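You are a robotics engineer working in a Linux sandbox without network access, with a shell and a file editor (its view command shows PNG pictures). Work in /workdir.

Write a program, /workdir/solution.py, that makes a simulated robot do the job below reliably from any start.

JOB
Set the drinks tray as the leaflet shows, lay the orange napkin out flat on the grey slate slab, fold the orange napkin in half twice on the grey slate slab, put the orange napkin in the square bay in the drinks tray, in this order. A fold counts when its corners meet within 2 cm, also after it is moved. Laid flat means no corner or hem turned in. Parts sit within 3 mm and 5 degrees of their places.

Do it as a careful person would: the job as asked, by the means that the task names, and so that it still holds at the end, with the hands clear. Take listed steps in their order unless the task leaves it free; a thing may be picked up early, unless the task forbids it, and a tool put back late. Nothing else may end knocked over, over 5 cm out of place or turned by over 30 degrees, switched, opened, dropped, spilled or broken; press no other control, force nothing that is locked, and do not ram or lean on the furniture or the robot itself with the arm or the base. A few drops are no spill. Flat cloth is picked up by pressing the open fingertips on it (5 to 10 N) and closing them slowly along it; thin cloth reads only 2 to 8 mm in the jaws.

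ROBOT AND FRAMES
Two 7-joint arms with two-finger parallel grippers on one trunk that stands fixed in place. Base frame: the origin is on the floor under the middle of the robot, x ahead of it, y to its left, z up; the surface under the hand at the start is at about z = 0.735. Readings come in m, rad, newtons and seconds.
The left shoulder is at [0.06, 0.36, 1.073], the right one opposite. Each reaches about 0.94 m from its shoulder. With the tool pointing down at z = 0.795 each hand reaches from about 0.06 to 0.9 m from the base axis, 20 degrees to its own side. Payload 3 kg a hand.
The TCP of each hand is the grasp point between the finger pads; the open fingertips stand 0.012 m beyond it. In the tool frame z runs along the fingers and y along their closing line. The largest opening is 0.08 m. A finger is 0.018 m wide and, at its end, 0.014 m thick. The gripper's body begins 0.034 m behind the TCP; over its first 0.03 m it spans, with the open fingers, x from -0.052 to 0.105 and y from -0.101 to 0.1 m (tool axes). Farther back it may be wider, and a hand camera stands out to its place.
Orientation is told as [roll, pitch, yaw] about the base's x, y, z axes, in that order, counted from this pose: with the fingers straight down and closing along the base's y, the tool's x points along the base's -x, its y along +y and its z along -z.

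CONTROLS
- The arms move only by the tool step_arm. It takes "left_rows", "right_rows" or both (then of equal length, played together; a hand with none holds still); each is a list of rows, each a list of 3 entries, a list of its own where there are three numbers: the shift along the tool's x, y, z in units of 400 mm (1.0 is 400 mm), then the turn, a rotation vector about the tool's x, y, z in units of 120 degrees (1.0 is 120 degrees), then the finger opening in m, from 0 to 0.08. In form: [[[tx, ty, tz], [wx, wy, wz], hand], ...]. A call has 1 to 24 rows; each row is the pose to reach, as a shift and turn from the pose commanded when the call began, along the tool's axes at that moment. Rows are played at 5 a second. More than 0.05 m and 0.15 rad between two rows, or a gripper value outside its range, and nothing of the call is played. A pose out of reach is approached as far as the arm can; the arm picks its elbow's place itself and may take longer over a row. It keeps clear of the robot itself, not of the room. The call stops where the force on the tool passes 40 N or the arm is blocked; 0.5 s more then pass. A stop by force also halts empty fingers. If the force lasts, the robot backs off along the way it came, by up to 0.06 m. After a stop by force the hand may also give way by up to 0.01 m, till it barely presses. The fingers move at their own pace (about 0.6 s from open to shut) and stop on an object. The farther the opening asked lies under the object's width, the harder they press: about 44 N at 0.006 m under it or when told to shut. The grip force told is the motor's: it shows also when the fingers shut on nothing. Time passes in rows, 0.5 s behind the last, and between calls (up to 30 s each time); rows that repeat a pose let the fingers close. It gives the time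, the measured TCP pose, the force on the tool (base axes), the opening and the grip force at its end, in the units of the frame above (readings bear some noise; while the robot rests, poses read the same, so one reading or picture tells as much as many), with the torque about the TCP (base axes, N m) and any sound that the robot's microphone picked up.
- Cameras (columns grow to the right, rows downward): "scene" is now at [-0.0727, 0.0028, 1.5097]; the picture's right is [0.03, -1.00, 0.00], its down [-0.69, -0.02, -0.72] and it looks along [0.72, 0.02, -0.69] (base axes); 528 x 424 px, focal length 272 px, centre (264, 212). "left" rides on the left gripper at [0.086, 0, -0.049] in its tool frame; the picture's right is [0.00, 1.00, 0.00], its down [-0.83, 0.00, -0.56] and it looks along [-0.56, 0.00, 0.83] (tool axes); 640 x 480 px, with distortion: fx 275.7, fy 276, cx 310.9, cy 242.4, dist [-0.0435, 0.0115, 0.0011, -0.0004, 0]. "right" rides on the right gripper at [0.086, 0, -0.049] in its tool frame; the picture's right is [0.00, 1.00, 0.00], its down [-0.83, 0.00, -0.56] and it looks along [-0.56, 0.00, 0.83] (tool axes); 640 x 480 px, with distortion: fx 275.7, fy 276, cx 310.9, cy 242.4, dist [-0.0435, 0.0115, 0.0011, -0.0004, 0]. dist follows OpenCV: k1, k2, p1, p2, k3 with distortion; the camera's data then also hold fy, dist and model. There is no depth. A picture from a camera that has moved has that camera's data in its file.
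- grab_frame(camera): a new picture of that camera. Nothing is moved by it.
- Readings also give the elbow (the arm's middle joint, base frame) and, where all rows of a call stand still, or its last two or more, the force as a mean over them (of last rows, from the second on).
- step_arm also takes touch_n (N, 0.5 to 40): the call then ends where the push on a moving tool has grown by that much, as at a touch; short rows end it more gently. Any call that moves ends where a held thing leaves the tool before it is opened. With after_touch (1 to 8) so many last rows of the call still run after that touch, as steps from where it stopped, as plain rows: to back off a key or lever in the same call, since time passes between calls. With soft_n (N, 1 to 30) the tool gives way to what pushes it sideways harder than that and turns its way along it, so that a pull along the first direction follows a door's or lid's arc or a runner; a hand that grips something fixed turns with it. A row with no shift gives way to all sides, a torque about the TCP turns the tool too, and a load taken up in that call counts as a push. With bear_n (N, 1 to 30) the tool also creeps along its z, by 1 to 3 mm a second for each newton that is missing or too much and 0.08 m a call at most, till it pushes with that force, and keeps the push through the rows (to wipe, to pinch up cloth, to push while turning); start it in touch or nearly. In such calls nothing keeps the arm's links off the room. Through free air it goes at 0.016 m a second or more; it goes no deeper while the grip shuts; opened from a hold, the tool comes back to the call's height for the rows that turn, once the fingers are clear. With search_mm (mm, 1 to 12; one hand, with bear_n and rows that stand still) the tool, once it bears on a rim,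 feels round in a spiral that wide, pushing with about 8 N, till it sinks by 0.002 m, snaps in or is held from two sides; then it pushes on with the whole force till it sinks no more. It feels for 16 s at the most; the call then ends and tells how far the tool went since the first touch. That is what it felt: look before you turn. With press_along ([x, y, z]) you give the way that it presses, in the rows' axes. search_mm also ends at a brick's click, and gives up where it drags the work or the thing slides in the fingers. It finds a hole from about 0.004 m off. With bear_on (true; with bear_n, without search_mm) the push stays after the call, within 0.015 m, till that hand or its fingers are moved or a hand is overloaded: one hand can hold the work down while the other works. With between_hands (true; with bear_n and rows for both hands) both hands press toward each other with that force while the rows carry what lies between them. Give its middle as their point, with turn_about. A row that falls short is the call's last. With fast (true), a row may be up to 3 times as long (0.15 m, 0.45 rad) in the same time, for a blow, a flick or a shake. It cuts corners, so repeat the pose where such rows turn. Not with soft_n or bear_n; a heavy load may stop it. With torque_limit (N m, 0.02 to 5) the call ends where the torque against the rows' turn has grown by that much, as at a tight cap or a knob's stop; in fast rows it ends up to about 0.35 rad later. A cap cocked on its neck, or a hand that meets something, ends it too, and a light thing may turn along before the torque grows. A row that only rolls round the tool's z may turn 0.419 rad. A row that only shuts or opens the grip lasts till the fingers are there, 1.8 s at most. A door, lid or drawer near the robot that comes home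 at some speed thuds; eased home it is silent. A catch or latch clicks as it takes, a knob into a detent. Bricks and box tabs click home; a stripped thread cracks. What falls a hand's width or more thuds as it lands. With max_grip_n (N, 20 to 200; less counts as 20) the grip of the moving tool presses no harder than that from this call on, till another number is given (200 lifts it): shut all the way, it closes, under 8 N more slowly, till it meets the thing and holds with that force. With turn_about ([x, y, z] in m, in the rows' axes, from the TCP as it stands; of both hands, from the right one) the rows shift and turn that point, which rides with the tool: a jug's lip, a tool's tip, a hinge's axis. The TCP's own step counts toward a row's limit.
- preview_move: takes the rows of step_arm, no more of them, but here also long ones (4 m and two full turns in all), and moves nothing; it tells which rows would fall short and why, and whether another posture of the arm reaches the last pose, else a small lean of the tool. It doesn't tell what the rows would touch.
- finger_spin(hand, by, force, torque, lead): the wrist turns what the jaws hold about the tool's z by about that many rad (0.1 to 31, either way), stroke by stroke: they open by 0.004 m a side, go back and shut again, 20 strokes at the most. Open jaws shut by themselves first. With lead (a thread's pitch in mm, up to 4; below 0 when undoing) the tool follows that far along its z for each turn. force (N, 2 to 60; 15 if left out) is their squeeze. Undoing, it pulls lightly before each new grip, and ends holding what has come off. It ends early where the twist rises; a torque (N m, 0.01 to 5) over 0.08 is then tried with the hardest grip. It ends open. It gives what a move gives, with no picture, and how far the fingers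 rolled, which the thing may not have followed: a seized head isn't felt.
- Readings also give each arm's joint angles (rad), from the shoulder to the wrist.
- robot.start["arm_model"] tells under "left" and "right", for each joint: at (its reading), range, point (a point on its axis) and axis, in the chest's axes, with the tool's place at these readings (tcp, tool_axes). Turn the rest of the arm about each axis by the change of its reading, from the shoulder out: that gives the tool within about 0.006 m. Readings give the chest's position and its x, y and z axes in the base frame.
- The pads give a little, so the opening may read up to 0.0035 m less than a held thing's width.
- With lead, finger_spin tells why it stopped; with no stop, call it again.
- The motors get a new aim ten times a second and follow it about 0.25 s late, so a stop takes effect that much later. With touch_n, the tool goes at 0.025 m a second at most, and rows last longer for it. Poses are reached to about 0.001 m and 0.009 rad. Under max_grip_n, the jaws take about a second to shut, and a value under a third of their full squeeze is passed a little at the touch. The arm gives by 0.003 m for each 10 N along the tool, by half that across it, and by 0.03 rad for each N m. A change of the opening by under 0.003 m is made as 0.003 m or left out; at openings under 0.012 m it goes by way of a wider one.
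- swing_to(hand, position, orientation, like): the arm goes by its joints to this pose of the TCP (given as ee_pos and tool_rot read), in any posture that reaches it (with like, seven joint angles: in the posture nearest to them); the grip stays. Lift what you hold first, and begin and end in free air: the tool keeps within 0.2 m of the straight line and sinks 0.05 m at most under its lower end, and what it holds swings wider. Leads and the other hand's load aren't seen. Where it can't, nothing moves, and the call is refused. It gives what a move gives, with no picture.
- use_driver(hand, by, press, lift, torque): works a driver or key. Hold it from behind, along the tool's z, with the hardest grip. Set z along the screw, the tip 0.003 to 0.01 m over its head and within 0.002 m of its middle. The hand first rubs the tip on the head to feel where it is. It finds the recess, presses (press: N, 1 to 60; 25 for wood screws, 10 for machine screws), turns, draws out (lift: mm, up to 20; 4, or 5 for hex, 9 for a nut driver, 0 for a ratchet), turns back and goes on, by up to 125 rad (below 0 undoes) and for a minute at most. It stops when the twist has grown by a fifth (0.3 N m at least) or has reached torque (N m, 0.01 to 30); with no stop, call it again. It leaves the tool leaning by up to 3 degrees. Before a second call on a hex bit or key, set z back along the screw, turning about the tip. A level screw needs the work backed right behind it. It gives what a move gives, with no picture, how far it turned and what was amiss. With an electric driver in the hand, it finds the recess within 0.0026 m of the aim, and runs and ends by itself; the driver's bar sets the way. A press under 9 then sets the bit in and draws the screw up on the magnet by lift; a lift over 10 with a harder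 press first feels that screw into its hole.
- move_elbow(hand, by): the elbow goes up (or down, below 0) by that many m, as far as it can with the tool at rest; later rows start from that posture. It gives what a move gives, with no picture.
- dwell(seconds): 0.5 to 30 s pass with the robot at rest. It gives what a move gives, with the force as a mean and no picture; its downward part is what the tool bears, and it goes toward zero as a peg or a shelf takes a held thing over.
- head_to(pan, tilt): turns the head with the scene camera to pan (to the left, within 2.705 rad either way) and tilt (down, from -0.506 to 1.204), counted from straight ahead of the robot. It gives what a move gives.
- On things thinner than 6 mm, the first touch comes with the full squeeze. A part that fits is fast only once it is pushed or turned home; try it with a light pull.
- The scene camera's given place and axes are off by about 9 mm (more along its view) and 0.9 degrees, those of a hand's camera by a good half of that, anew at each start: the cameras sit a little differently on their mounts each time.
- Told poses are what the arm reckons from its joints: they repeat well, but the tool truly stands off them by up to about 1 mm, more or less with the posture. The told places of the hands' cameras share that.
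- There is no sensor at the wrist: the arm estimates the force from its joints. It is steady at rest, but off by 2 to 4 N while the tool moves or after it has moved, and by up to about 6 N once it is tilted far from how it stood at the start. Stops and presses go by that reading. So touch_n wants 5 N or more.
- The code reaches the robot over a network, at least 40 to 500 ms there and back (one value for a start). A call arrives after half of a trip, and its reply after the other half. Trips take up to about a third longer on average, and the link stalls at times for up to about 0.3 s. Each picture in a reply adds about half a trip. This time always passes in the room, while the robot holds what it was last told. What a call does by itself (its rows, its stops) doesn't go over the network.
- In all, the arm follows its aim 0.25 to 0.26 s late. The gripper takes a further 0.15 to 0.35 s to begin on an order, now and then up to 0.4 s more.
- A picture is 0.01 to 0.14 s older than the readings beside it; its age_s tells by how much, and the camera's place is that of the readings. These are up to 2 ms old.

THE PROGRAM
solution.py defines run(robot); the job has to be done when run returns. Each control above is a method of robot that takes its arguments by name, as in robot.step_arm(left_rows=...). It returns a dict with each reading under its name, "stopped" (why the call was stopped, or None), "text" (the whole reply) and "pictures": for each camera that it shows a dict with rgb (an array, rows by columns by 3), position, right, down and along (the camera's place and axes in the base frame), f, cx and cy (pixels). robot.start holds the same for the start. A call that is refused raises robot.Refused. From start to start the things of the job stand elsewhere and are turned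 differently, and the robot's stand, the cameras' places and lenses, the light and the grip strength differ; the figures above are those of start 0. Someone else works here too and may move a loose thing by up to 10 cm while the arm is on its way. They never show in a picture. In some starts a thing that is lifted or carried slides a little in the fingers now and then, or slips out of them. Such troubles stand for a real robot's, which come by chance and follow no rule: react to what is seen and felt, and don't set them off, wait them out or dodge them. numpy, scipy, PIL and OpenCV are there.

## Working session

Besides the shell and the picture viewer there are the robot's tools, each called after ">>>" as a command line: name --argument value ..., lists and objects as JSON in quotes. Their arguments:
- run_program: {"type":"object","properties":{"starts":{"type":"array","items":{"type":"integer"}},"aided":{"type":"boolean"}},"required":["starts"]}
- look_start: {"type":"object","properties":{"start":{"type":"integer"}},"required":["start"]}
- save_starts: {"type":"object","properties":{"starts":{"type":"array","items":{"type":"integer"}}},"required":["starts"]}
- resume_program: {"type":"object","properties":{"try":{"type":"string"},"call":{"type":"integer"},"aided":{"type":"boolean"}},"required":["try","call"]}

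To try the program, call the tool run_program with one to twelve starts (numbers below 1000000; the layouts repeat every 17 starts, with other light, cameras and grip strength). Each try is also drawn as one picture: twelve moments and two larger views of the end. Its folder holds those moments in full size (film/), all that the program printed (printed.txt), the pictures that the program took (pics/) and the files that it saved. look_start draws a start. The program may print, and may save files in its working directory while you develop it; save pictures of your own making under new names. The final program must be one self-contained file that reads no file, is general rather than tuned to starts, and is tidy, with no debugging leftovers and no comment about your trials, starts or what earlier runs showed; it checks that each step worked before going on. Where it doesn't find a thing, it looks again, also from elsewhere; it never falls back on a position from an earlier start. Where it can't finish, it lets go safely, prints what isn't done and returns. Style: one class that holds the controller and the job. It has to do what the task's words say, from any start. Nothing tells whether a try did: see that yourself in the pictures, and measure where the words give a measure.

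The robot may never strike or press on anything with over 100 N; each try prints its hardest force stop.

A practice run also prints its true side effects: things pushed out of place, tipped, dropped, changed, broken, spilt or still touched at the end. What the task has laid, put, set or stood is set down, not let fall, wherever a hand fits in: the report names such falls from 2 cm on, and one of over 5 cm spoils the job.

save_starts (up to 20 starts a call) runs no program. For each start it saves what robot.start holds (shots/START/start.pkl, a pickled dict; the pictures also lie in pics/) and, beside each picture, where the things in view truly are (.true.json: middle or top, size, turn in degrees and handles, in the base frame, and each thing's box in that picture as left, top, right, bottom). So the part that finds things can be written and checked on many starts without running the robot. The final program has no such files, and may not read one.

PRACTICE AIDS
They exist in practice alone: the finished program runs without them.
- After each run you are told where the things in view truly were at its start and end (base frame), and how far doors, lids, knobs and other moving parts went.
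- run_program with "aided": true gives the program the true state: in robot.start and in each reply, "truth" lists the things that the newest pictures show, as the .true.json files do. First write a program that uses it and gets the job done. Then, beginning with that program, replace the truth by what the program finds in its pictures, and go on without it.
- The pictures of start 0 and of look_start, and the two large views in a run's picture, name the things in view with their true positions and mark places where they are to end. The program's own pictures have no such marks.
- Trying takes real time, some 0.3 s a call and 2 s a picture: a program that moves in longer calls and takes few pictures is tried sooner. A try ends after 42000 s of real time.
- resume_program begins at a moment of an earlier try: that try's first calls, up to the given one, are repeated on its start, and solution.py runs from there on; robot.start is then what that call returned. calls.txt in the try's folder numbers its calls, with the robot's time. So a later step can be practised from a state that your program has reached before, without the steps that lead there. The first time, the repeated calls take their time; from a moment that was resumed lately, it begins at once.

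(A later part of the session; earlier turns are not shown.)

```bash
cd /workdir && cat dev/p8_cloth.py
```

```text
    # ------------------------------------------------------ handling the napkin

    def reaching(self, hand, position, yaw):
        """The pose at this place that leans away from the shoulder no more than the reach calls for."""
        about = np.cross(unit(at(position - self.shoulder[hand], 0.0)), UP)
        axes = rotation(np.arange(0, 1.1, 0.01)[:, None] * about) @ attitude(yaw)
        return position, axes[np.argmax(np.minimum(self.spare_reach(hand, position, axes), 0.008))]

    def footing(self, hand, spot, yaws, opening=0.044):
        """Tool axes that set both fingertips on this spot with room round the hand, or None."""
        yaws = [yaw for yaw in yaws if abs(wrap(yaw - self.easy_yaw(hand, at(spot, TABLE)))) < 2.7]
        if not yaws or spot[0] < self.slab[0, 0] - TABLE_MARGIN + 0.005:
            return None
        axes = Rotation.from_euler("yz", list(itertools.product(LEANS, yaws))).as_matrix() @ FINGERS_DOWN
        positions = np.tile(at(spot, ON_CLOTH), (len(axes), 1))
        fits = np.minimum(self.spare_reach(hand, positions + 0.02 * UP, axes), self.clearance(hand, positions, axes, opening, self.obstacles())) > 0.007
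        return axes[fits.argmax()] if fits.any() else None

    def either_way(self, hand, spot, yaw):
        easy = self.easy_yaw(hand, at(spot, TABLE))
        return sorted((yaw, yaw + np.pi), key=lambda angle: abs(wrap(angle - easy)))

    def check_arrival(self, hand, position):
        if length(self.pose(hand)[0] - position) > 0.012:
            raise Mishap(f"the {hand} hand did not get to its place")

    @staticmethod
    def check_room(hand, axes):
        if axes is None:
            raise Mishap(f"the {hand} hand has no room at the napkin")

    def hover(self, hand, spot, axes, opening=0.044, height=0.08):
        self.check_room(hand, axes)
        self.travel(hand, at(spot, TABLE + height), axes, opening)
        self.check_arrival(hand, at(spot, TABLE + height))

    def touch_down(self, hand, spot, axes):
        self.move(hand, at(spot, ON_CLOTH + 0.016), axes, step=0.012)
        self.move(hand, at(spot, TABLE), axes, step=0.005, touch_n=6)
        self.check_arrival(hand, at(spot, ON_CLOTH))

    def pinch(self, hand, spot, axes, force=5):
        """Press the open fingertips on the cloth and close them slowly along it."""
        self.check_room(hand, axes)
        self.touch_down(hand, spot, axes)
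        for _ in range(3):
            openings = [min(self.width(hand), 0.08), *np.arange(min(self.width(hand), 0.08), 0.004, -0.005), 0.0, 0.0]
            if not self.fingers(hand, openings, bear_n=force, press_along=(-UP @ axes).tolist(), max_grip_n=20):
                break
        self.fingers(hand, [0.0])
        self.pinching.add(hand)
        self.check_pinches()

    def check_pinches(self):
        for hand in self.pinching:
            if self.width(hand) < 0.0008:
                raise Mishap(f"the napkin is not in the {hand} hand")

    def carry(self, routes, step=0.02):
        """Take the napkin through stops of (spot, height over the table, yaw), as many for each hand, easing in and out."""
        stops = {hand: np.array([(*self.pose(hand)[0], self.yaw_of(hand))] + [(*spot, TABLE + height, yaw) for spot, height, yaw in route])
                 for hand, route in routes.items()}
        run = np.append(0.0, np.cumsum(np.max([length(np.diff(stop, axis=0) * (1, 1, 1, 0.2)) for stop in stops.values()], axis=0)))
        count = np.arange(1, int(run[-1] / step) + 5)
        speeds = np.minimum(np.minimum(count, count[::-1]), 4)
        rows = {hand: np.column_stack([np.interp(run[-1] * np.cumsum(speeds) / speeds.sum(), run, values) for values in stop.T])
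                for hand, stop in stops.items()}
        self.together({hand: [self.reaching(hand, row[:3], row[3]) for row in rows[hand]] for hand in rows})
        self.check_pinches()
        for hand, stop in stops.items():
            self.check_arrival(hand, stop[-1, :3])

    def lay(self, ends, way, drop, run_up, step=0.02):
        """Bring the hanging napkin in on a gentle slope, so that its lower end trails, and lay it down up to the given stops."""
        routes = {hand: [(spot - (drop + run_up) * way, drop + 0.03, yaw), (spot - (drop - 0.025) * way, drop - 0.025, yaw), (spot, height, yaw)]
                  for hand, (spot, height, yaw) in ends.items()}
        self.carry({hand: route[:1] for hand, route in routes.items()})
        self.carry({hand: route[1:] for hand, route in routes.items()}, step)

    def yaw_of(self, hand):
        return self.lean_and_twist(hand, *self.pose(hand))[1]

    def release(self, hands):
        self.play({hand: [(self.pose(hand)[0] + lift * UP, self.pose(hand)[1], 0.04) for lift in (0, 0, 0, 0, 0.01, 0.025, 0.04, 0.06)]
                   for hand in hands})
        self.pinching -= set(hands)

    def put_down(self):
        """Lower whatever the hands still have of the napkin over the slab, and let go of it."""
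        for hand in [hand for hand in HANDS if hand not in self.pinching or self.width(hand) < 0.0008]:
            self.release([hand])
            if hand == "right" or self.pinching - {hand}:
                self.park(hand)
        if self.pinching:
            spots = {hand: self.pose(hand)[0][:2] for hand in self.pinching}
            if len(spots) == 1 and max(self.pose(hand)[0][2] for hand in spots) > TABLE + 0.06:
                spots = {hand: self.stage if hand == "left" else self.right_place() for hand in spots}
            self.together({hand: [self.reaching(hand, at(spot, z), self.yaw_of(hand)) for z in (self.pose(hand)[0][2], TABLE + 0.03)]
                           for hand, spot in spots.items()}, step=0.02)
            self.release(spots)

    def drag(self, start, end, yaw, turn=0.0, opening=0.07):
        """Press the left fingertips on the napkin and slide it."""
        options = [(self.footing("left", start, [y], opening), self.footing("left", end, [y + turn], opening))
                   for y in self.either_way("left", start, yaw)]
        first, last = next((pair for pair in options if all(axes is not None for axes in pair)), (None, None))
        self.hover("left", start, first, opening)
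        self.touch_down("left", start, first)
        self.move("left", at(end, self.pose("left")[0][2]), last, step=0.008, bear_n=4, press_along=(-UP @ first).tolist())
        self.move("left", self.pose("left")[0] + 0.05 * UP, step=0.015)

    def view_from_above(self, spot, height=0.33):
        self.make_room_for("left")
        axes = attitude(0.0, 0.39)
        self.travel("left", at(spot, TABLE + height) - axes @ EYE, axes, 0.08)
        return self.look("left")

    def survey_napkin(self):
        for shift in ((-0.03, 0.0), (-0.06, -0.12), (-0.06, 0.1)):
            napkin = self.see_napkin(self.view_from_above(self.stage + shift))
            if napkin:
                return napkin
        raise Unfinished("the napkin is not to be seen")

    def corners_below(self, hand, points, reach=0.03):
        """The napkin's corners at these points, as the hand hovering over them sees them now."""
        napkin = self.see_napkin(self.look(hand))
        corners = [napkin and self.corner_near(napkin, point, reach) for point in points]
        if not all(corners):
            raise Mishap("the napkin no longer lies where it was seen")
        return corners

    # ----------------------------------------------------- spreading the napkin

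    def right_place(self):
        """Where the right hand holds the napkin's near right corner."""
        return np.array([self.slab[0, 0] + 0.08, self.stage[1] - 0.125])

    def corner_grip(self, hand, point, side):
        """Where and how to take a corner so that the hem towards the other hand leads straight away from the camera."""
        top = -SIDE[hand] * across(side)
        spot = point + 0.015 * top + 0.019 * side
        return spot, self.footing(hand, spot, [bearing(top)])

    def pinch_corner(self, hand, point, side, reach=0.03):
        self.hover(hand, *self.corner_grip(hand, point, side))
        spot, axes = self.corner_grip(hand, self.corners_below(hand, [point], reach)[0].point, side)
        self.pinch(hand, spot, axes)

    def hem_grips(self, napkin):
        """Spots some way along the edges that leave the corners, best first, each with the way it is to be trailed."""
        grips = []
        for corner, k in itertools.product(napkin.corners, (0, 1)):
            run = np.clip(corner.runs[k] - 0.025, 0.025, 0.065)
            index = corner.index + (1 - 2 * k) * int(run / 0.002)
            before, point, after = napkin.outline.take([index - 6, index, index + 6], axis=0, mode="wrap")
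            inward = across(unit(after - before))
            spot = point + 0.017 * inward
            axes = self.footing("left", spot, self.either_way("left", spot, bearing(after - before)))
            merit = (min(corner.runs[k], 0.13) + min(corner.runs[1 - k], 0.05)) * (1 + self.is_whole(napkin.outline, corner))
            if axes is not None:
                grips.append((merit, spot, axes, bearing((1 - 2 * k) * inward)))
        return [grip[1:] for grip in sorted(grips, key=lambda grip: -grip[0])]

    def trail(self, yaw):
        """Let the napkin hang from the left hand and lay it down so that its lowest corner lies before the right hand."""
        bend = self.right_place() - (0.03, 0.04)
        end = bend + (0.17, 0.25)
        self.make_room_for("left")
        self.carry({"left": [((self.pose("left")[0][:2] + self.stage) / 2, 0.3, self.yaw_of("left")), (bend + (0, 0.1), 0.39, yaw),
                             (bend - (0, 0.25), 0.37, yaw + 0.5)]}, 0.035)
        self.carry({"left": [(bend, 0.24, yaw + 0.5), (end, 0.04, yaw)]})
        for _ in range(2):
            self.travel("right", at(bend - (0, 0.02), TABLE + 0.19), attitude(ABREAST["right"]), 0.08)
            napkin = self.see_napkin(self.look("right"))
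            tip = max(napkin.corners if napkin else [], key=lambda corner: length(corner.point - end), default=None)
            if not tip or length(tip.point - end) < 0.23:
                break
            if self.corner_grip("right", tip.point, tip.ways[0])[1] is not None:
                return tip
            end = end + 0.06 * heading(0.6)
            self.carry({"left": [(end, 0.04, yaw)]})
        raise Mishap("no corner of the napkin came within the right hand's reach")

    def hang(self, spot, angle, most, yaws):
        """Lift the napkin with both hands, the right one over the spot, and part them till it is taut."""
        spots = {hand: self.pose(hand)[0][:2] for hand in HANDS}
        span = min(length(spots["left"] - spots["right"]), most)
        ends = {"left": spot + span * heading(angle), "right": spot}
        self.carry({hand: [(spots[hand], 0.14, self.yaw_of(hand)), (ends[hand], 0.29, yaws[hand])] for hand in HANDS})
        self.move("left", at(spot + (most + 0.002) * heading(angle), TABLE + 0.29), step=0.004, touch_n=6)
        self.check_pinches()
        return length(self.pose("left")[0] - self.pose("right")[0]) - 0.004

    def open_out(self, napkin, attempt):
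        """Get two neighbouring corners of the napkin into the hands, however it lies."""
        grips = self.hem_grips(napkin) or [(napkin.centre, self.footing("left", napkin.centre, YAWS[::6]), 0.0)]
        spot, axes, leading = grips[attempt % len(grips)]
        self.hover("left", spot, axes)
        self.pinch("left", spot, axes)
        tip = self.trail(-0.6 if abs(wrap(self.yaw_of("left") - leading + np.pi / 2)) < np.pi / 2 else -3.4)
        self.pinch_corner("right", tip.point, tip.ways[0])
        place, yaws = self.right_place(), {"left": self.yaw_of("left"), "right": ABREAST["right"]}
        span = self.hang(place + (-0.07, 0.04), 1.0, 0.34, yaws)
        slant = min(np.clip(np.arccos(min(NAPKIN / (span + 0.035), 1.0)), 0.4, 0.75) + 0.2,
                    np.arcsin(min((self.slab[1, 1] - 0.065 - place[1]) / span, 1.0)))
        self.lay({"left": (place + span * heading(slant), 0.03, yaws["left"]), "right": (place, 0.035, yaws["right"])},
                 heading(slant + 0.15 - np.pi / 2), 0.19, 0.06)
        self.release(["left"])
        axes = attitude(ABREAST["left"], 0.39)
        self.travel("left", at(self.stage + (-0.07, 0.12), TABLE + 0.3) - axes @ EYE, axes, 0.08)
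        napkin = self.see_napkin(self.look("left"))
        corners = [corner for corner in napkin.corners if length(corner.point - place) > 0.14] if napkin else []
        if not corners:
            raise Mishap("no second corner of the napkin came to light")
        corner = max(corners, key=lambda corner: corner.point @ heading(slant + 1.75))
        apart = place - corner.point
        self.carry({"right": [(corner.point + max(length(apart), 0.23) * unit(apart), 0.03, bearing(-apart))]})
        self.pinch_corner("left", corner.point, corner.ways[1], 0.05)

    def take_near_corners(self, napkin):
        along = unit(napkin.sides[3])
        self.hover("left", napkin.points[3] - 0.1 * along, attitude(ABREAST["left"]), height=0.16)
        self.pinch_corner("right", napkin.points[0], across(along))
        self.pinch_corner("left", napkin.points[3], across(along), 0.04)

    def lay_out(self):
        """Hang the napkin from two corners and lay it down with those over the table's edge, where they fall open."""
        span = self.hang(self.stage - (0.06, 0.115), np.pi / 2, NAPKIN - 0.026, ABREAST)
        lanes = {hand: self.stage[1] + SIDE[hand] * span / 2 for hand in HANDS}
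        near, shoulder = self.slab[0, 0] - TABLE_MARGIN - 0.04, self.shoulder["right"]
        far = shoulder[0] + np.sqrt(0.925 ** 2 - (lanes["right"] - shoulder[1]) ** 2)
        near = min(near, far - 0.285)
        self.lay({hand: (np.array([near, lanes[hand]]), 0.012, ABREAST[hand]) for hand in HANDS}, HEMS[3], 0.235, min(far - near - 0.235, 0.1))
        self.release(HANDS)

    def draw_hem(self, napkin, k, middle):
        """Slide the napkin by one hem till that lies square and half a napkin from the given middle."""
        side = unit(napkin.sides[k])
        starts = np.linspace(napkin.points[k] + napkin.sides[k] / 2 + 0.035 * across(side), napkin.centre, 8)
        start = max(starts, key=lambda point: min(0.012, *(self.depth_in(napkin, point + off * side) for off in (-0.04, 0.04))))
        turn = np.clip(wrap(bearing(across(HEMS[k])) - bearing(side)), -0.5, 0.5)
        self.drag(start, middle + (NAPKIN / 2 - 0.035) * HEMS[k] + start - starts[0], bearing(across(side)), turn)

    def lies_flat(self, napkin):
        on_slab = np.all((napkin.points > self.slab[0]) & (napkin.points < self.slab[1]))
        return on_slab and napkin.whole.all() and napkin.share > 0.985 and length(napkin.sides).min() > NAPKIN - 0.012

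    def spread_napkin(self):
        drawn = smoothed = laid = failed = 0
        for _ in range(self.ROUNDS):
            napkin = self.survey_napkin()
            if self.lies_flat(napkin):
                return napkin
            near_hem = napkin.whole[[0, 3]].all() and abs(length(napkin.sides[3]) - NAPKIN + 0.005) < 0.02
            try:
                if napkin.outline[:, 0].min() < self.slab[0, 0] + 0.005 and napkin.share > 0.35 and not drawn:
                    drawn += 1
                    self.draw_hem(napkin, 1, self.stage - (0.015, 0))
                elif napkin.whole.all() and napkin.share > 0.7 + 0.07 * smoothed and smoothed < 4:
                    smoothed += 1
                    short = np.sum((self.stage - (0.015, 0) - napkin.points - napkin.sides / 2) * HEMS, axis=1)
                    self.draw_hem(napkin, short.argmax(), self.stage - (0.015, 0) + 0.008 * HEMS[short.argmax()])
                elif near_hem and laid < 2:
                    laid += 1
                    if self.corner_grip("right", napkin.points[0] + (0.01, 0), across(unit(napkin.sides[3])))[1] is None:
                        self.draw_hem(napkin, 3, self.stage - (0.035, 0))
                        continue
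                    drawn = smoothed = 0
                    self.take_near_corners(napkin)
                    self.lay_out()
                else:
                    drawn = smoothed = laid = 0
                    self.open_out(napkin, failed // 2)
                    self.lay_out()
                failed = 0
            except Mishap as mishap:
                failed += 1
                self.recover(mishap)
        raise Unfinished("the napkin does not lie flat")

    def recover(self, mishap):
        self.put_down()

    # ------------------------------------------------------- folding the napkin

    def fold_once(self, napkin):
        """Lift the napkin by the middles of its side hems, so that the halves hang together, and lay it down."""
        for _ in range(4):
            hems = {"right": napkin.points[:2], "left": napkin.points[2:]}
            crease = unit(hems["left"].mean(axis=0) - hems["right"].mean(axis=0))
            spots = {hand: hem.mean(axis=0) - SIDE[hand] * 0.02 * crease for hand, hem in hems.items()}
            axes = {hand: self.footing(hand, spot, [bearing(-SIDE[hand] * crease)]) for hand, spot in spots.items()}
            if all(a is not None for a in axes.values()):
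                break
            lane = self.stage[1] - NAPKIN / 2 + 0.02
            x = next((x for x in self.slab[0, 0] + np.arange(0.15, 0.085, -0.005)
                      if self.footing("right", np.array([x + 0.012, lane]), [ABREAST["right"]]) is not None), self.slab[0, 0] + 0.085)
            self.draw_hem(napkin, 3, np.array([x, self.stage[1]]))
            napkin = self.survey_napkin()
        self.hover("left", spots["left"] + 0.1 * crease, axes["left"], height=0.16)
        for hand in spots:
            self.hover(hand, spots[hand], axes[hand], height=0.1)
            spots[hand] = np.mean([corner.point for corner in self.corners_below(hand, hems[hand])], axis=0) - SIDE[hand] * 0.02 * crease
            self.pinch(hand, spots[hand], axes[hand], 9)
        span = length(spots["left"] - spots["right"])
        self.carry({hand: [(spots[hand], 0.04, self.yaw_of(hand))] for hand in HANDS})
        self.study(HANDS)
        self.carry({hand: [(spots[hand], 0.165, self.yaw_of(hand))] for hand in HANDS})
        self.study(["scene"])
        self.lay({hand: (np.array([self.slab[0, 0] + 0.035, self.stage[1] + SIDE[hand] * span / 2]), 0.018, ABREAST[hand]) for hand in HANDS},
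                 HEMS[3], 0.12, 0.06, 0.012)
        self.release(HANDS)

    def fold_again(self, napkin):
        """Lift the folded napkin by its middle and lay it down towards the right."""
        spot, along = napkin.points.mean(axis=0), unit(napkin.sides[1] - napkin.sides[3])
        axes = self.footing("left", spot, [bearing(-across(along))], 0.06)
        self.hover("left", spot, axes, 0.06)
        self.pinch("left", spot, axes, 10)
        self.carry({"left": [(spot, 0.04, self.yaw_of("left"))]})
        self.study(["left"])
        self.carry({"left": [(spot, 0.16, 0.0)]})
        self.study(["scene"])
        self.lay({"left": (np.array([self.slab[0, 0] + 0.085, self.stage[1] - 0.09]), 0.02, 0.0)}, HEMS[0], 0.115, 0.08, 0.012)
        self.release(["left"])

    def stow(self, napkin, inset, opening):
        """Take the folded napkin by its last crease and lay it in the bay."""
        bay = self.on_tray(BAY_MIDDLE)
        hand = "left" if bay[1] > self.tray[1] else "right"
        inward = across(unit(napkin.sides[0]))
        spot = napkin.points[0] + napkin.sides[0] / 2 + inset * inward
        self.make_room_for(hand)
        axes = self.footing(hand, spot, [bearing(SIDE[hand] * napkin.sides[0])], opening)
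        self.hover(hand, spot, axes, opening)
        self.pinch(hand, spot, axes, 10)
        self.carry({hand: [(spot + 0.04 * inward, 0.16, self.yaw_of(hand))]})
        self.study(["scene", hand])
        yaw = bearing(self.tray[:2] - bay)
        way = -SIDE[hand] * across(heading(yaw))
        front = self.slab[0, 0] + 0.04
        drop = NAPKIN / 2 - inset - opening / 2
        round_about = [((front, spot[1]), 0.22, yaw), ((front, bay[1]), 0.22, yaw)] if hand == "right" else []
        self.carry({hand: round_about + [(bay, 0.19, yaw)]})
        self.lay({hand: (bay + (NAPKIN / 4 - inset - 0.01) * way, 0.032, yaw)}, way, drop + 0.02, 0.04, 0.012)
        self.release([hand])
```

```bash
cd /workdir && cat dev/xf.py dev/xp.py dev/xlib.py dev/x13.py dev/x14.py dev/x14b.py dev/build.sh
```

```text
class XF(XP):
    INSET,SIDEIN,E,WIPE,FORCE,W,LOW,ROLL=0.001,0.012,0.018,0.04,8,0.044,0.008,0.0
    def rel(s,m,cams=HANDS):
        s.study(cams); C=s.corners()
        for h in sorted(s.pinching):
            p,a=s.pose(h); R=(C-p-0.012*a[:,2])@a*[1,SIDE[h],-1]*1e3
            print('REL',m,h,round(s.width(h)*1e3,1),'out,fwd,up',[r.round().astype(int).tolist() for r in R if length(r)<70])
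    def pairs(s,m):
        C=s.corners(); print('C',m,np.round((C-[0,0,TABLE])*1e3).astype(int).tolist(),'top',round((s.nap()['top_z']-TABLE)*1e3),'open',s.nap()['lies_open'],'gaps',np.sort(np.round(length(C[:,None]-C[None])[np.triu_indices(4,1)]*1e3).astype(int)))
    @staticmethod
    def tip_pose(hand, spot, height, apart, tilt=0.0, turn=0.0):
        axes = rotation(turn * UP) @ rotation([0.0, -tilt, 0.0]) @ attitude(ABREAST[hand], -apart)
        return at(spot, TABLE + height) - 0.012 * axes[:, 2], axes
    def fold(self, napkin):
        near = {"right": napkin.points[0], "left": napkin.points[3]}
        line = unit(near["left"] - near["right"]); way = -across(line)
        far = self.slab[0, 0] + 0.008 + NAPKIN / 2
        narrow = length(napkin.sides[3]) < 0.2
        apart = {"left": 0.0, "right": next(a for a in np.arange(0.35 * narrow, 1, 0.02) if self.spare_reach("right", *self.tip_pose("right", near["right"] + self.SIDEIN * line, 0.002, a)) > 0.005)}
        self.hover("left", near["left"] + 0.1 * line, attitude(ABREAST["left"]), height=0.16)
        for hand, point in near.items():
            offset = -SIDE[hand] * self.SIDEIN * line + self.INSET * way
            pose = lambda q: self.tip_pose(hand, q + offset, 0.002, apart[hand], self.ROLL, bearing(way))
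            self.hover(hand, *pose(point), self.W)
            spot, axes = pose(self.corners_below(hand, [point], 0.04)[0].point)
            self.pinch(hand, spot[:2], axes, self.FORCE)
        tips = {hand: (self.pose(hand)[0] + 0.012 * self.pose(hand)[1][:, 2])[:2] for hand in HANDS}
        span = length(tips["left"] - tips["right"])
        lanes = {"right": self.stage[1] - 0.116, "left": self.stage[1] - 0.116 + span}
        apart = {"left": 0.0, "right": 0.35}
        tilts = {hand: next((tilt for tilt in np.arange(0, 0.6, 0.02) if self.spare_reach(hand, *self.tip_pose(hand, (far + 0.01, y), 0.01, apart[hand], tilt)) > 0.003), 0.6) for hand, y in lanes.items()}
        def go(stops, step, turn=0.0):
            self.together({hand: [self.tip_pose(hand, spot, height, apart[hand], tilts[hand], turn) for spot, height in stops(hand)] for hand in HANDS}, step)
        back = far - NAPKIN + self.E
        go(lambda h: [(tips[h], 0.025), ((back, lanes[h]), 0.025), ((back + 0.04, lanes[h]), 0.075), ((back + 0.112, lanes[h]), 0.108)], 0.012)
        goals = {hand: self.corners_below(hand, [np.array([far, lanes[hand] + SIDE[hand] * self.SIDEIN])], 0.05)[0].point for hand in HANDS}
        self.rel('apex',[]); self.pairs('apex')
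        line = unit(goals["left"] - goals["right"]); way = -across(line)
        ends = {hand: goals[hand] - SIDE[hand] * self.SIDEIN * line - self.E * way for hand in HANDS}
        go(lambda h: [(ends[h], self.LOW)], 0.008, bearing(way))
        self.rel('down',['left'])
        self.play({hand: [(*self.pose(hand), 0.02)] * 3 for hand in HANDS}); self.pinching.clear()
        go(lambda h: [(ends[h] + k * self.WIPE * way, height + 0.02 * tilts[h]) for k, height in ((0, self.LOW), (1, self.LOW), (1, 0.06))], 0.008, bearing(way))
    def pinch_both(self, poses, force):
        self.together({hand: [(p + 0.02 * UP, a)] for hand, (p, a) in poses.items()}, 0.012)
        for hand, (p, a) in poses.items(): self.touch_down(hand, p, a)
        for _ in range(3):
            w = min(max(map(self.width, poses)), 0.08)
            if not self.play({hand: [(*self.pose(hand), o) for o in (w, w, w, *np.arange(w, 0.004, -0.004), 0, 0)] for hand in poses}, bear_n=force, press_along=unit(sum(-UP @ a for p,a in poses.values())).tolist(), max_grip_n=20): break
        self.play({hand: [(*self.pose(hand), 0)] for hand in poses})
        self.pinching |= set(poses); self.check_pinches()
    def midfold(self, napkin, w=0.056, off=0.0, force=10, sidein=0.016):
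        edge = self.slab[0, 0] - TABLE_MARGIN
        width = length(napkin.sides[[1, 3]]).mean(); apart = {"left": 0.0, "right": 0.36}
        x = next(x for x in edge + np.arange(0.145, 0.0, -0.005) if self.spare_reach("right", *self.tip_pose("right", (x, self.stage[1] - 0.11), 0.003, 0.36)) > 0.012)
        if abs(napkin.points[:, 0].mean() - x) > 0.012:
            self.draw_hem(napkin, 3, np.array([x, self.stage[1] + (width - NAPKIN) / 2]))
            napkin = self.survey_napkin()
        self.pairs('out')
        middles = {"right": napkin.points[:2].mean(axis=0), "left": napkin.points[2:].mean(axis=0)}
        crease = unit(middles["left"] - middles["right"])
        spots = {hand: middles[hand] - SIDE[hand] * sidein * crease + (off, 0) for hand in HANDS}
        poses = {hand: self.tip_pose(hand, spots[hand], 0.003, apart[hand], 0, bearing(-across(crease))) for hand in HANDS}
        for hand, (p, a) in poses.items():
            self.hover(hand, p[:2] + SIDE[hand] * 0.05 * crease * (hand == "left"), a, w, 0.1)
        self.together({hand: [(p + 0.07 * UP, a)] for hand, (p, a) in poses.items()})
        self.pinch_both(poses, force)
        span = length(spots["left"] - spots["right"])
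        lanes = {"right": self.stage[1] - NAPKIN / 2 + sidein}; lanes["left"] = lanes["right"] + span
        def pose(hand, x, height):
            return next((p for tilt in np.arange(0, 0.5, 0.02) for p in [self.tip_pose(hand, (x, lanes[hand]), height, apart[hand], tilt)] if self.spare_reach(hand, *p) > 0.003),
                        self.tip_pose(hand, (x, lanes[hand]), height, apart[hand], 0.5))
        def go(stops, step):
            self.together({hand: [pose(hand, *stop) for stop in stops] for hand in HANDS}, step)
        def rel(m,cams):
            self.study(cams); p,a=self.pose('left'); print('REL',m,[round(self.width(h)*1e3,1) for h in HANDS],((self.corners()-p-0.012*a[:,2])*1e3).round().astype(int).tolist())
        rel('low',['left'])
        go([(x - 0.02, 0.135), (edge - 0.05, 0.135), (edge - 0.05, 0.04)], 0.015)
        rel('hang',['left'])
        end = self.slab[0, 0] + 0.11
        go([(edge + 0.03, 0.025), (end - 0.03, 0.015), (end, 0.012)], 0.01)
        rel('down',['left'])
        self.play({hand: [(*self.pose(hand), 0.02)] * 3 for hand in HANDS}); self.pinching.clear()
        go([(end + 0.04, 0.018), (end + 0.03, 0.07)], 0.008)
import glob,traceback
class XP(X):
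    def look(s,c):
        v=super().look(c)
        if s.slab is not None: s.ntop=s.n; s.tell(s.tag)
        return v
    def tell(s,tag):
        try:
            n=s.nap(); C=s.corners()
            print('SHOT',s.n,tag,s.state['time_s'],'open',n['lies_open'],'top',n['top_z'],np.round((C-[0,0,TABLE])*1e3).astype(int).tolist(),'sides',np.round(length(C-np.roll(C,1,0))*1e3))
        except Exception as e: print('SHOT',s.n,tag,'no truth')
    def mark(s,a,b):
        f=glob.glob(f'{s.ntop:03d}*.pkl')[0]; d=pickle.load(open(f,'rb')); d.setdefault('marks',[]).append((a,b)); pickle.dump(d,open(f,'wb'))
    def survey_napkin(s):
        s.tag='top'; n=super().survey_napkin(); s.tag='mid'
        print(f'NAP {n.share:.2f}',n.whole.astype(int),np.round(length(n.sides)*1e3).astype(int)); return n
    def pinch(s,h,spot,axes,*a):
        d=axes[:2,1]*s.opening[h]/2; s.mark(spot-d,spot+d)
        try: super().pinch(h,spot,axes,*a)
        finally: s.log('pinch',h)
    def drag(s,a,b,*k): s.mark(a,b); super().drag(a,b,*k)
    def hang(s,*a):
        r=super().hang(*a); print(f'SPAN {r:.3f}'); n=s.ntop; s.tag='hang'; s.look('scene'); s.tag='mid'; s.ntop=n; return r
    ROUNDS=10
    def study(s,cams):
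        n=s.ntop; s.tag='study'
        for c in cams: s.look(c)
        s.tag='mid'; s.ntop=n
    def corners_below(s,*a):
        s.tag='low'
        try: return super().corners_below(*a)
        finally: s.tag='mid'
    def gaps(s,m):
        C=s.corners(); D=length(C[:,None]-C[None]); print('GAPS',m,np.sort(np.round(D[np.triu_indices(4,1)]*1e3).astype(int)))
    def recover(s,m):
        print('MISHAP',m,[f.name for f in traceback.extract_tb(m.__traceback__)][1:],s.state['time_s']); super().recover(m)
    def prepare(s):
        try: s.set_tray()
        except Unfinished as e: print('TRAY',e); raise
        s.tag='start'; s.find_slab(s.view_from_above(np.array([0.69,s.tray[1]+0.37])))
        print('INIT',s.slab.ravel(),s.stage,s.state['time_s']); s.keep()
    KEEP=('mount','white','tray','parts','leaflet','heap','slab','stage')
    def keep(s): pickle.dump({k:getattr(s,k) for k in s.KEEP},open('state.pk','wb'))
    @classmethod
    def resume(cls,robot,run):
        st=pickle.load(open(sorted(glob.glob(f'/workdir/runs/{run}/*.pkl'))[0],'rb'))['st']; st.update({k:v for k,v in robot.start.items() if k!='pictures'})
        st.update(robot.dwell(seconds=0.5))
        s=cls(SimpleNamespace(start=st)); s.robot=robot; s.__dict__.update(pickle.load(open(f'/workdir/runs/{run}/state.pk','rb'))); s.keep()
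        s.opening={h:0.0 if s.width(h)<0.012 else min(0.08,s.width(h)) for h in HANDS}; print('INIT'); return s
    def crumple(s,rng):
        n=s.survey_napkin(); k=rng.integers(4); p=n.points[k]+0.03*unit(n.centre-n.points[k]); a=s.footing('left',p,[0,-1.57])
        s.hover('left',p,a); s.pinch('left',p,a,3); m=s.stage-[0.03,0.0]; y=rng.uniform(-3,1.5)
        s.carry({'left':[(m,0.38,y)]},0.04); s.carry({'left':[(m+rng.uniform(-.05,.05,2),z,y) for z in (0.28,0.2,0.12,0.05)]},0.03); s.release(['left'])
def guarded(f):
    def run(robot):
        try: f(robot)
        except Exception: print('CRASH',traceback.format_exc()[-700:])
    return run

import pickle, time, builtins
def print(*a):
    with open('log.txt','a') as f: builtins.print(*a,file=f)
np.set_printoptions(precision=4,suppress=True,linewidth=200)
class X(DrinksTrayJob):
    t0=time.time(); n=0
    def log(s,m,h='left'):
        print(m,s.state['time_s'],round(time.time()-s.t0,1),s.state[h+'_ee_pos'],s.state[h+'_tool_rot'],s.state[h+'_ft_force'],s.state[h+'_width'],s.state[h+'_grasp_force'],(s.state['stopped'] or '')[:70],[l for l in s.state['text'].split('\n') if 'reach' in l or 'sound' in l or 'search' in l or 'felt' in l])
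    def snap(s,c,name=''):
        rep=s.robot.grab_frame(camera=c)
        s.n+=1
        pickle.dump(dict(mount=s.mount,white=s.white,tray=s.tray,parts=s.parts,held=s.held,pic=rep['pictures'][c],cam=c,truth=rep.get('truth'),st={k:v for k,v in s.state.items() if k not in('pictures',)}),open(f'{s.n:03d}{name}.pkl','wb'))
        if 'truth' in rep: s.state['truth']=rep['truth']
        return rep
    def nap(s):
        return [t for t in s.state['truth'] if 'napkin' in t['name']][0]
    def corners(s): return np.array(s.nap()['own_corners'])
    def yawto(s,h,p,yaw,pitch=0,opening=None,step=0.04):
        p0,R=s.pose(h); e=Rotation.from_matrix(R@FINGERS_DOWN).as_euler('xyz')
        mid=lambda q: bearing(q-s.shoulder[h])-SIDE[h]*0.785
        p=np.array(p,float)
        y0=mid(p0)+wrap(e[2]-mid(p0)); y1=mid(p)+wrap(yaw-mid(p))
        return s.through(h,[(p0+(p-p0)*k,attitude(y0+(y1-y0)*k,e[1]+(pitch-e[1])*k,e[0]*(1-k))) for k in (1/3,2/3,1)],opening,step)
    def xpinch(s,h,xy,yaw,pitch=0,w=0.04,force=7,z0=0.765):
        s.yawto(h,at(xy,0.82),yaw,pitch,w); s.move(h,at(xy,z0))
        s.move(h,at(xy,0.735),step=0.005,touch_n=6); s.log('touch',h)
        s.fingers(h,[w,w]+list(np.arange(w-0.005,0.004,-0.005))+[0,0],bear_n=force)
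        s.fingers(h,[0]); s.log('pinch',h)
    def play(s,paths,**o):
        r=super().play(paths,**o); s.left_to_go={h:np.round((s.pose(h)[0]-p[-1][0])*1e3,1) for h,p in paths.items()}
        if r or 'search_mm' in o or 'reach' in s.state['text'] or 'sound' in s.state['text']:
            for h in paths: s.log(f'  !{h} {s.left_to_go[h]}',h)
        return r
    tag=''
    def look(s,c):
        return s.view_of(c,s.snap(c,s.tag)['pictures'][c])
    NAMES={'decanter':'decanter','stopper':'glass stopper','pot':'olive pot','lid':'pot lid','glass':'liqueur glass','ring':'stopper ring'}
    def err(s,p):
        T=[t for t in s.state.get('truth') or [] if t['name'].endswith(s.NAMES[p.kind])]
        if not T: return None
        c=p.foot+p.axis*PROFILES[p.kind][-1,1]/2
        return np.round(min((c-t['centre'] for t in T),key=length)*1e3,1)
    def survey(s):
        s.tag='sv'; super().survey(); print('SURVEY',s.state['time_s'],s.tray,' '.join(f"{p.kind[:3]}({p.foot[0]:.2f},{p.foot[1]:.2f}){getattr(p,'vote',0)*getattr(p,'quality',0):.2f}" for p in s.parts))
    def plan_step(s,c,g):
        p=super().plan_step(c,g); print('PLAN',g.kind,p.hand,f'cost {p.cost:.1f}',np.round(np.degrees([p.pitch,p.take,p.put])),p.part.foot,p.goal.foot,'' if p.goal is g else f'RELAY {p.goal.axis}',s.state['time_s']); return p
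    def take(s,p):
        s.tag='t'+p.part.kind; r=super().take(p); s.log(f' take {r}',p.hand); return r
    def put(s,p):
        s.tag='p'+p.part.kind; r=super().put(p); s.log(f' put {r} {s.err(p.goal)}',p.hand); return r
    def fit_part(s,views,part,*a,**k):
        r=super().fit_part(views,part,*a,**k)
        if s.tag!='sv': print('   fit',s.n,r.kind,np.round((r.foot-part.foot)*1e3,1),np.round(np.degrees(r.axis-part.axis),1),f'q {r.quality:.2f} err',s.err(r))
        return r
    def fit_tray(s,*a,**k):
        t=s.tray; r=super().fit_tray(*a,**k); print('   tray',s.n,np.round((s.tray-t)*1e3,1),np.round(r,2)); return r
    def fit_tumbled(s,v,k,c):
        t=time.time(); r=super().fit_tumbled(v,k,c); T=[t for t in s.state.get('truth') or [] if t['name'].endswith(s.NAMES[k])]
        T=min(T,key=lambda t:length(t['centre']-c),default={})
        print('TUMBLED',s.n,k,c,r.axis,f'q {r.quality:.2f} v {r.vote:.2f}',s.err(r),'tilt',round(np.degrees(np.arccos(r.axis[2]))),T.get('tilt'),round(time.time()-t)); return r
    def sits_well(s,v,p):
        r=super().sits_well(v,p)
        if (len(v)<3 and (not r or len(v)==2)) or (len(v)>2 and r!=any(q.kind==p.kind and q.seat==p.seat for q in s.parts) and p.kind!='pot'): print('SITS',s.n,p.kind,r,s.err(p))
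        return r
    def check_held(s,v,*a):
        h=s.held[v.camera]; super().check_held(v,*a)
        if s.held[v.camera] is not h: print('SLID',s.n,h.kind,(s.held[v.camera].foot-h.foot)*1e3,s.err(s.carried(v.camera)))
@guarded
def run(robot):
    s=XF.resume(robot,'019_start3')
    n=s.spread_napkin(); print('FLAT',s.state['time_s'])
    s.ROLL=0.01; s.fold(n); n=s.survey_napkin(); s.pairs(1)
    s.drag(n.points.mean(axis=0), np.array([s.slab[0,0]+0.16,s.stage[1]-0.06]), bearing(across(n.sides[3])), -bearing(n.sides[3]), 0.08)
    n=s.survey_napkin(); s.pairs('turn')
    s.ROLL=0.03; s.LOW=0.01; s.fold(n); n=s.survey_napkin(); s.pairs(2)
def trial(s,point,line,way,L,w,roll,force=8,side=0.012,tag='',shots=(0.03,0.018,0.012,0.006)):
    spot,axes=s.tip_pose('left',point-side*line+(L-w/2)*way,0.002,0,roll*np.sign(way[0]),bearing(-across(line)))
    s.hover('left',spot,axes,w); s.touch_down('left',spot,axes); s.pinching={'left'}
    print('TRIAL',tag,L,w,roll,force,s.pose('left')[0][2])
    for stop in [q for q in shots if q<w]+[0]:
        s.fingers('left',[w,w,*np.arange(w,stop+0.002,-0.004),stop,stop],bear_n=force,press_along=(-UP@axes).tolist(),max_grip_n=20); w=stop
        s.rel(f"{s.pose('left')[0][2]:.4f}",['left'])
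    s.move('left',s.pose('left')[0]+0.03*UP,step=0.01); s.rel('up',['left'])
@guarded
def run(robot):
    s=XF.resume(robot,'019_start3')
    n=s.see_napkin(s.look('left')); line=-unit(n.sides[3]); way=-across(line)
    trial(s,n.points[3],line,way,0.022,0.026,0.06)
@guarded
def run(robot):
    s=XF.resume(robot,'019_start3')
    n=s.see_napkin(s.look('left'))
    s.midfold(n); n=s.survey_napkin(); s.pairs(2)
#!/bin/bash
cd /workdir
if [ -z "$1" ]; then cat dev/p[0-9]*.py dev/tail.py > solution.py; else cat dev/p[0-9]*.py dev/xlib.py $(for f in "$@"; do echo dev/$f; done) > solution.py; fi
python3 dev/lint.py
```

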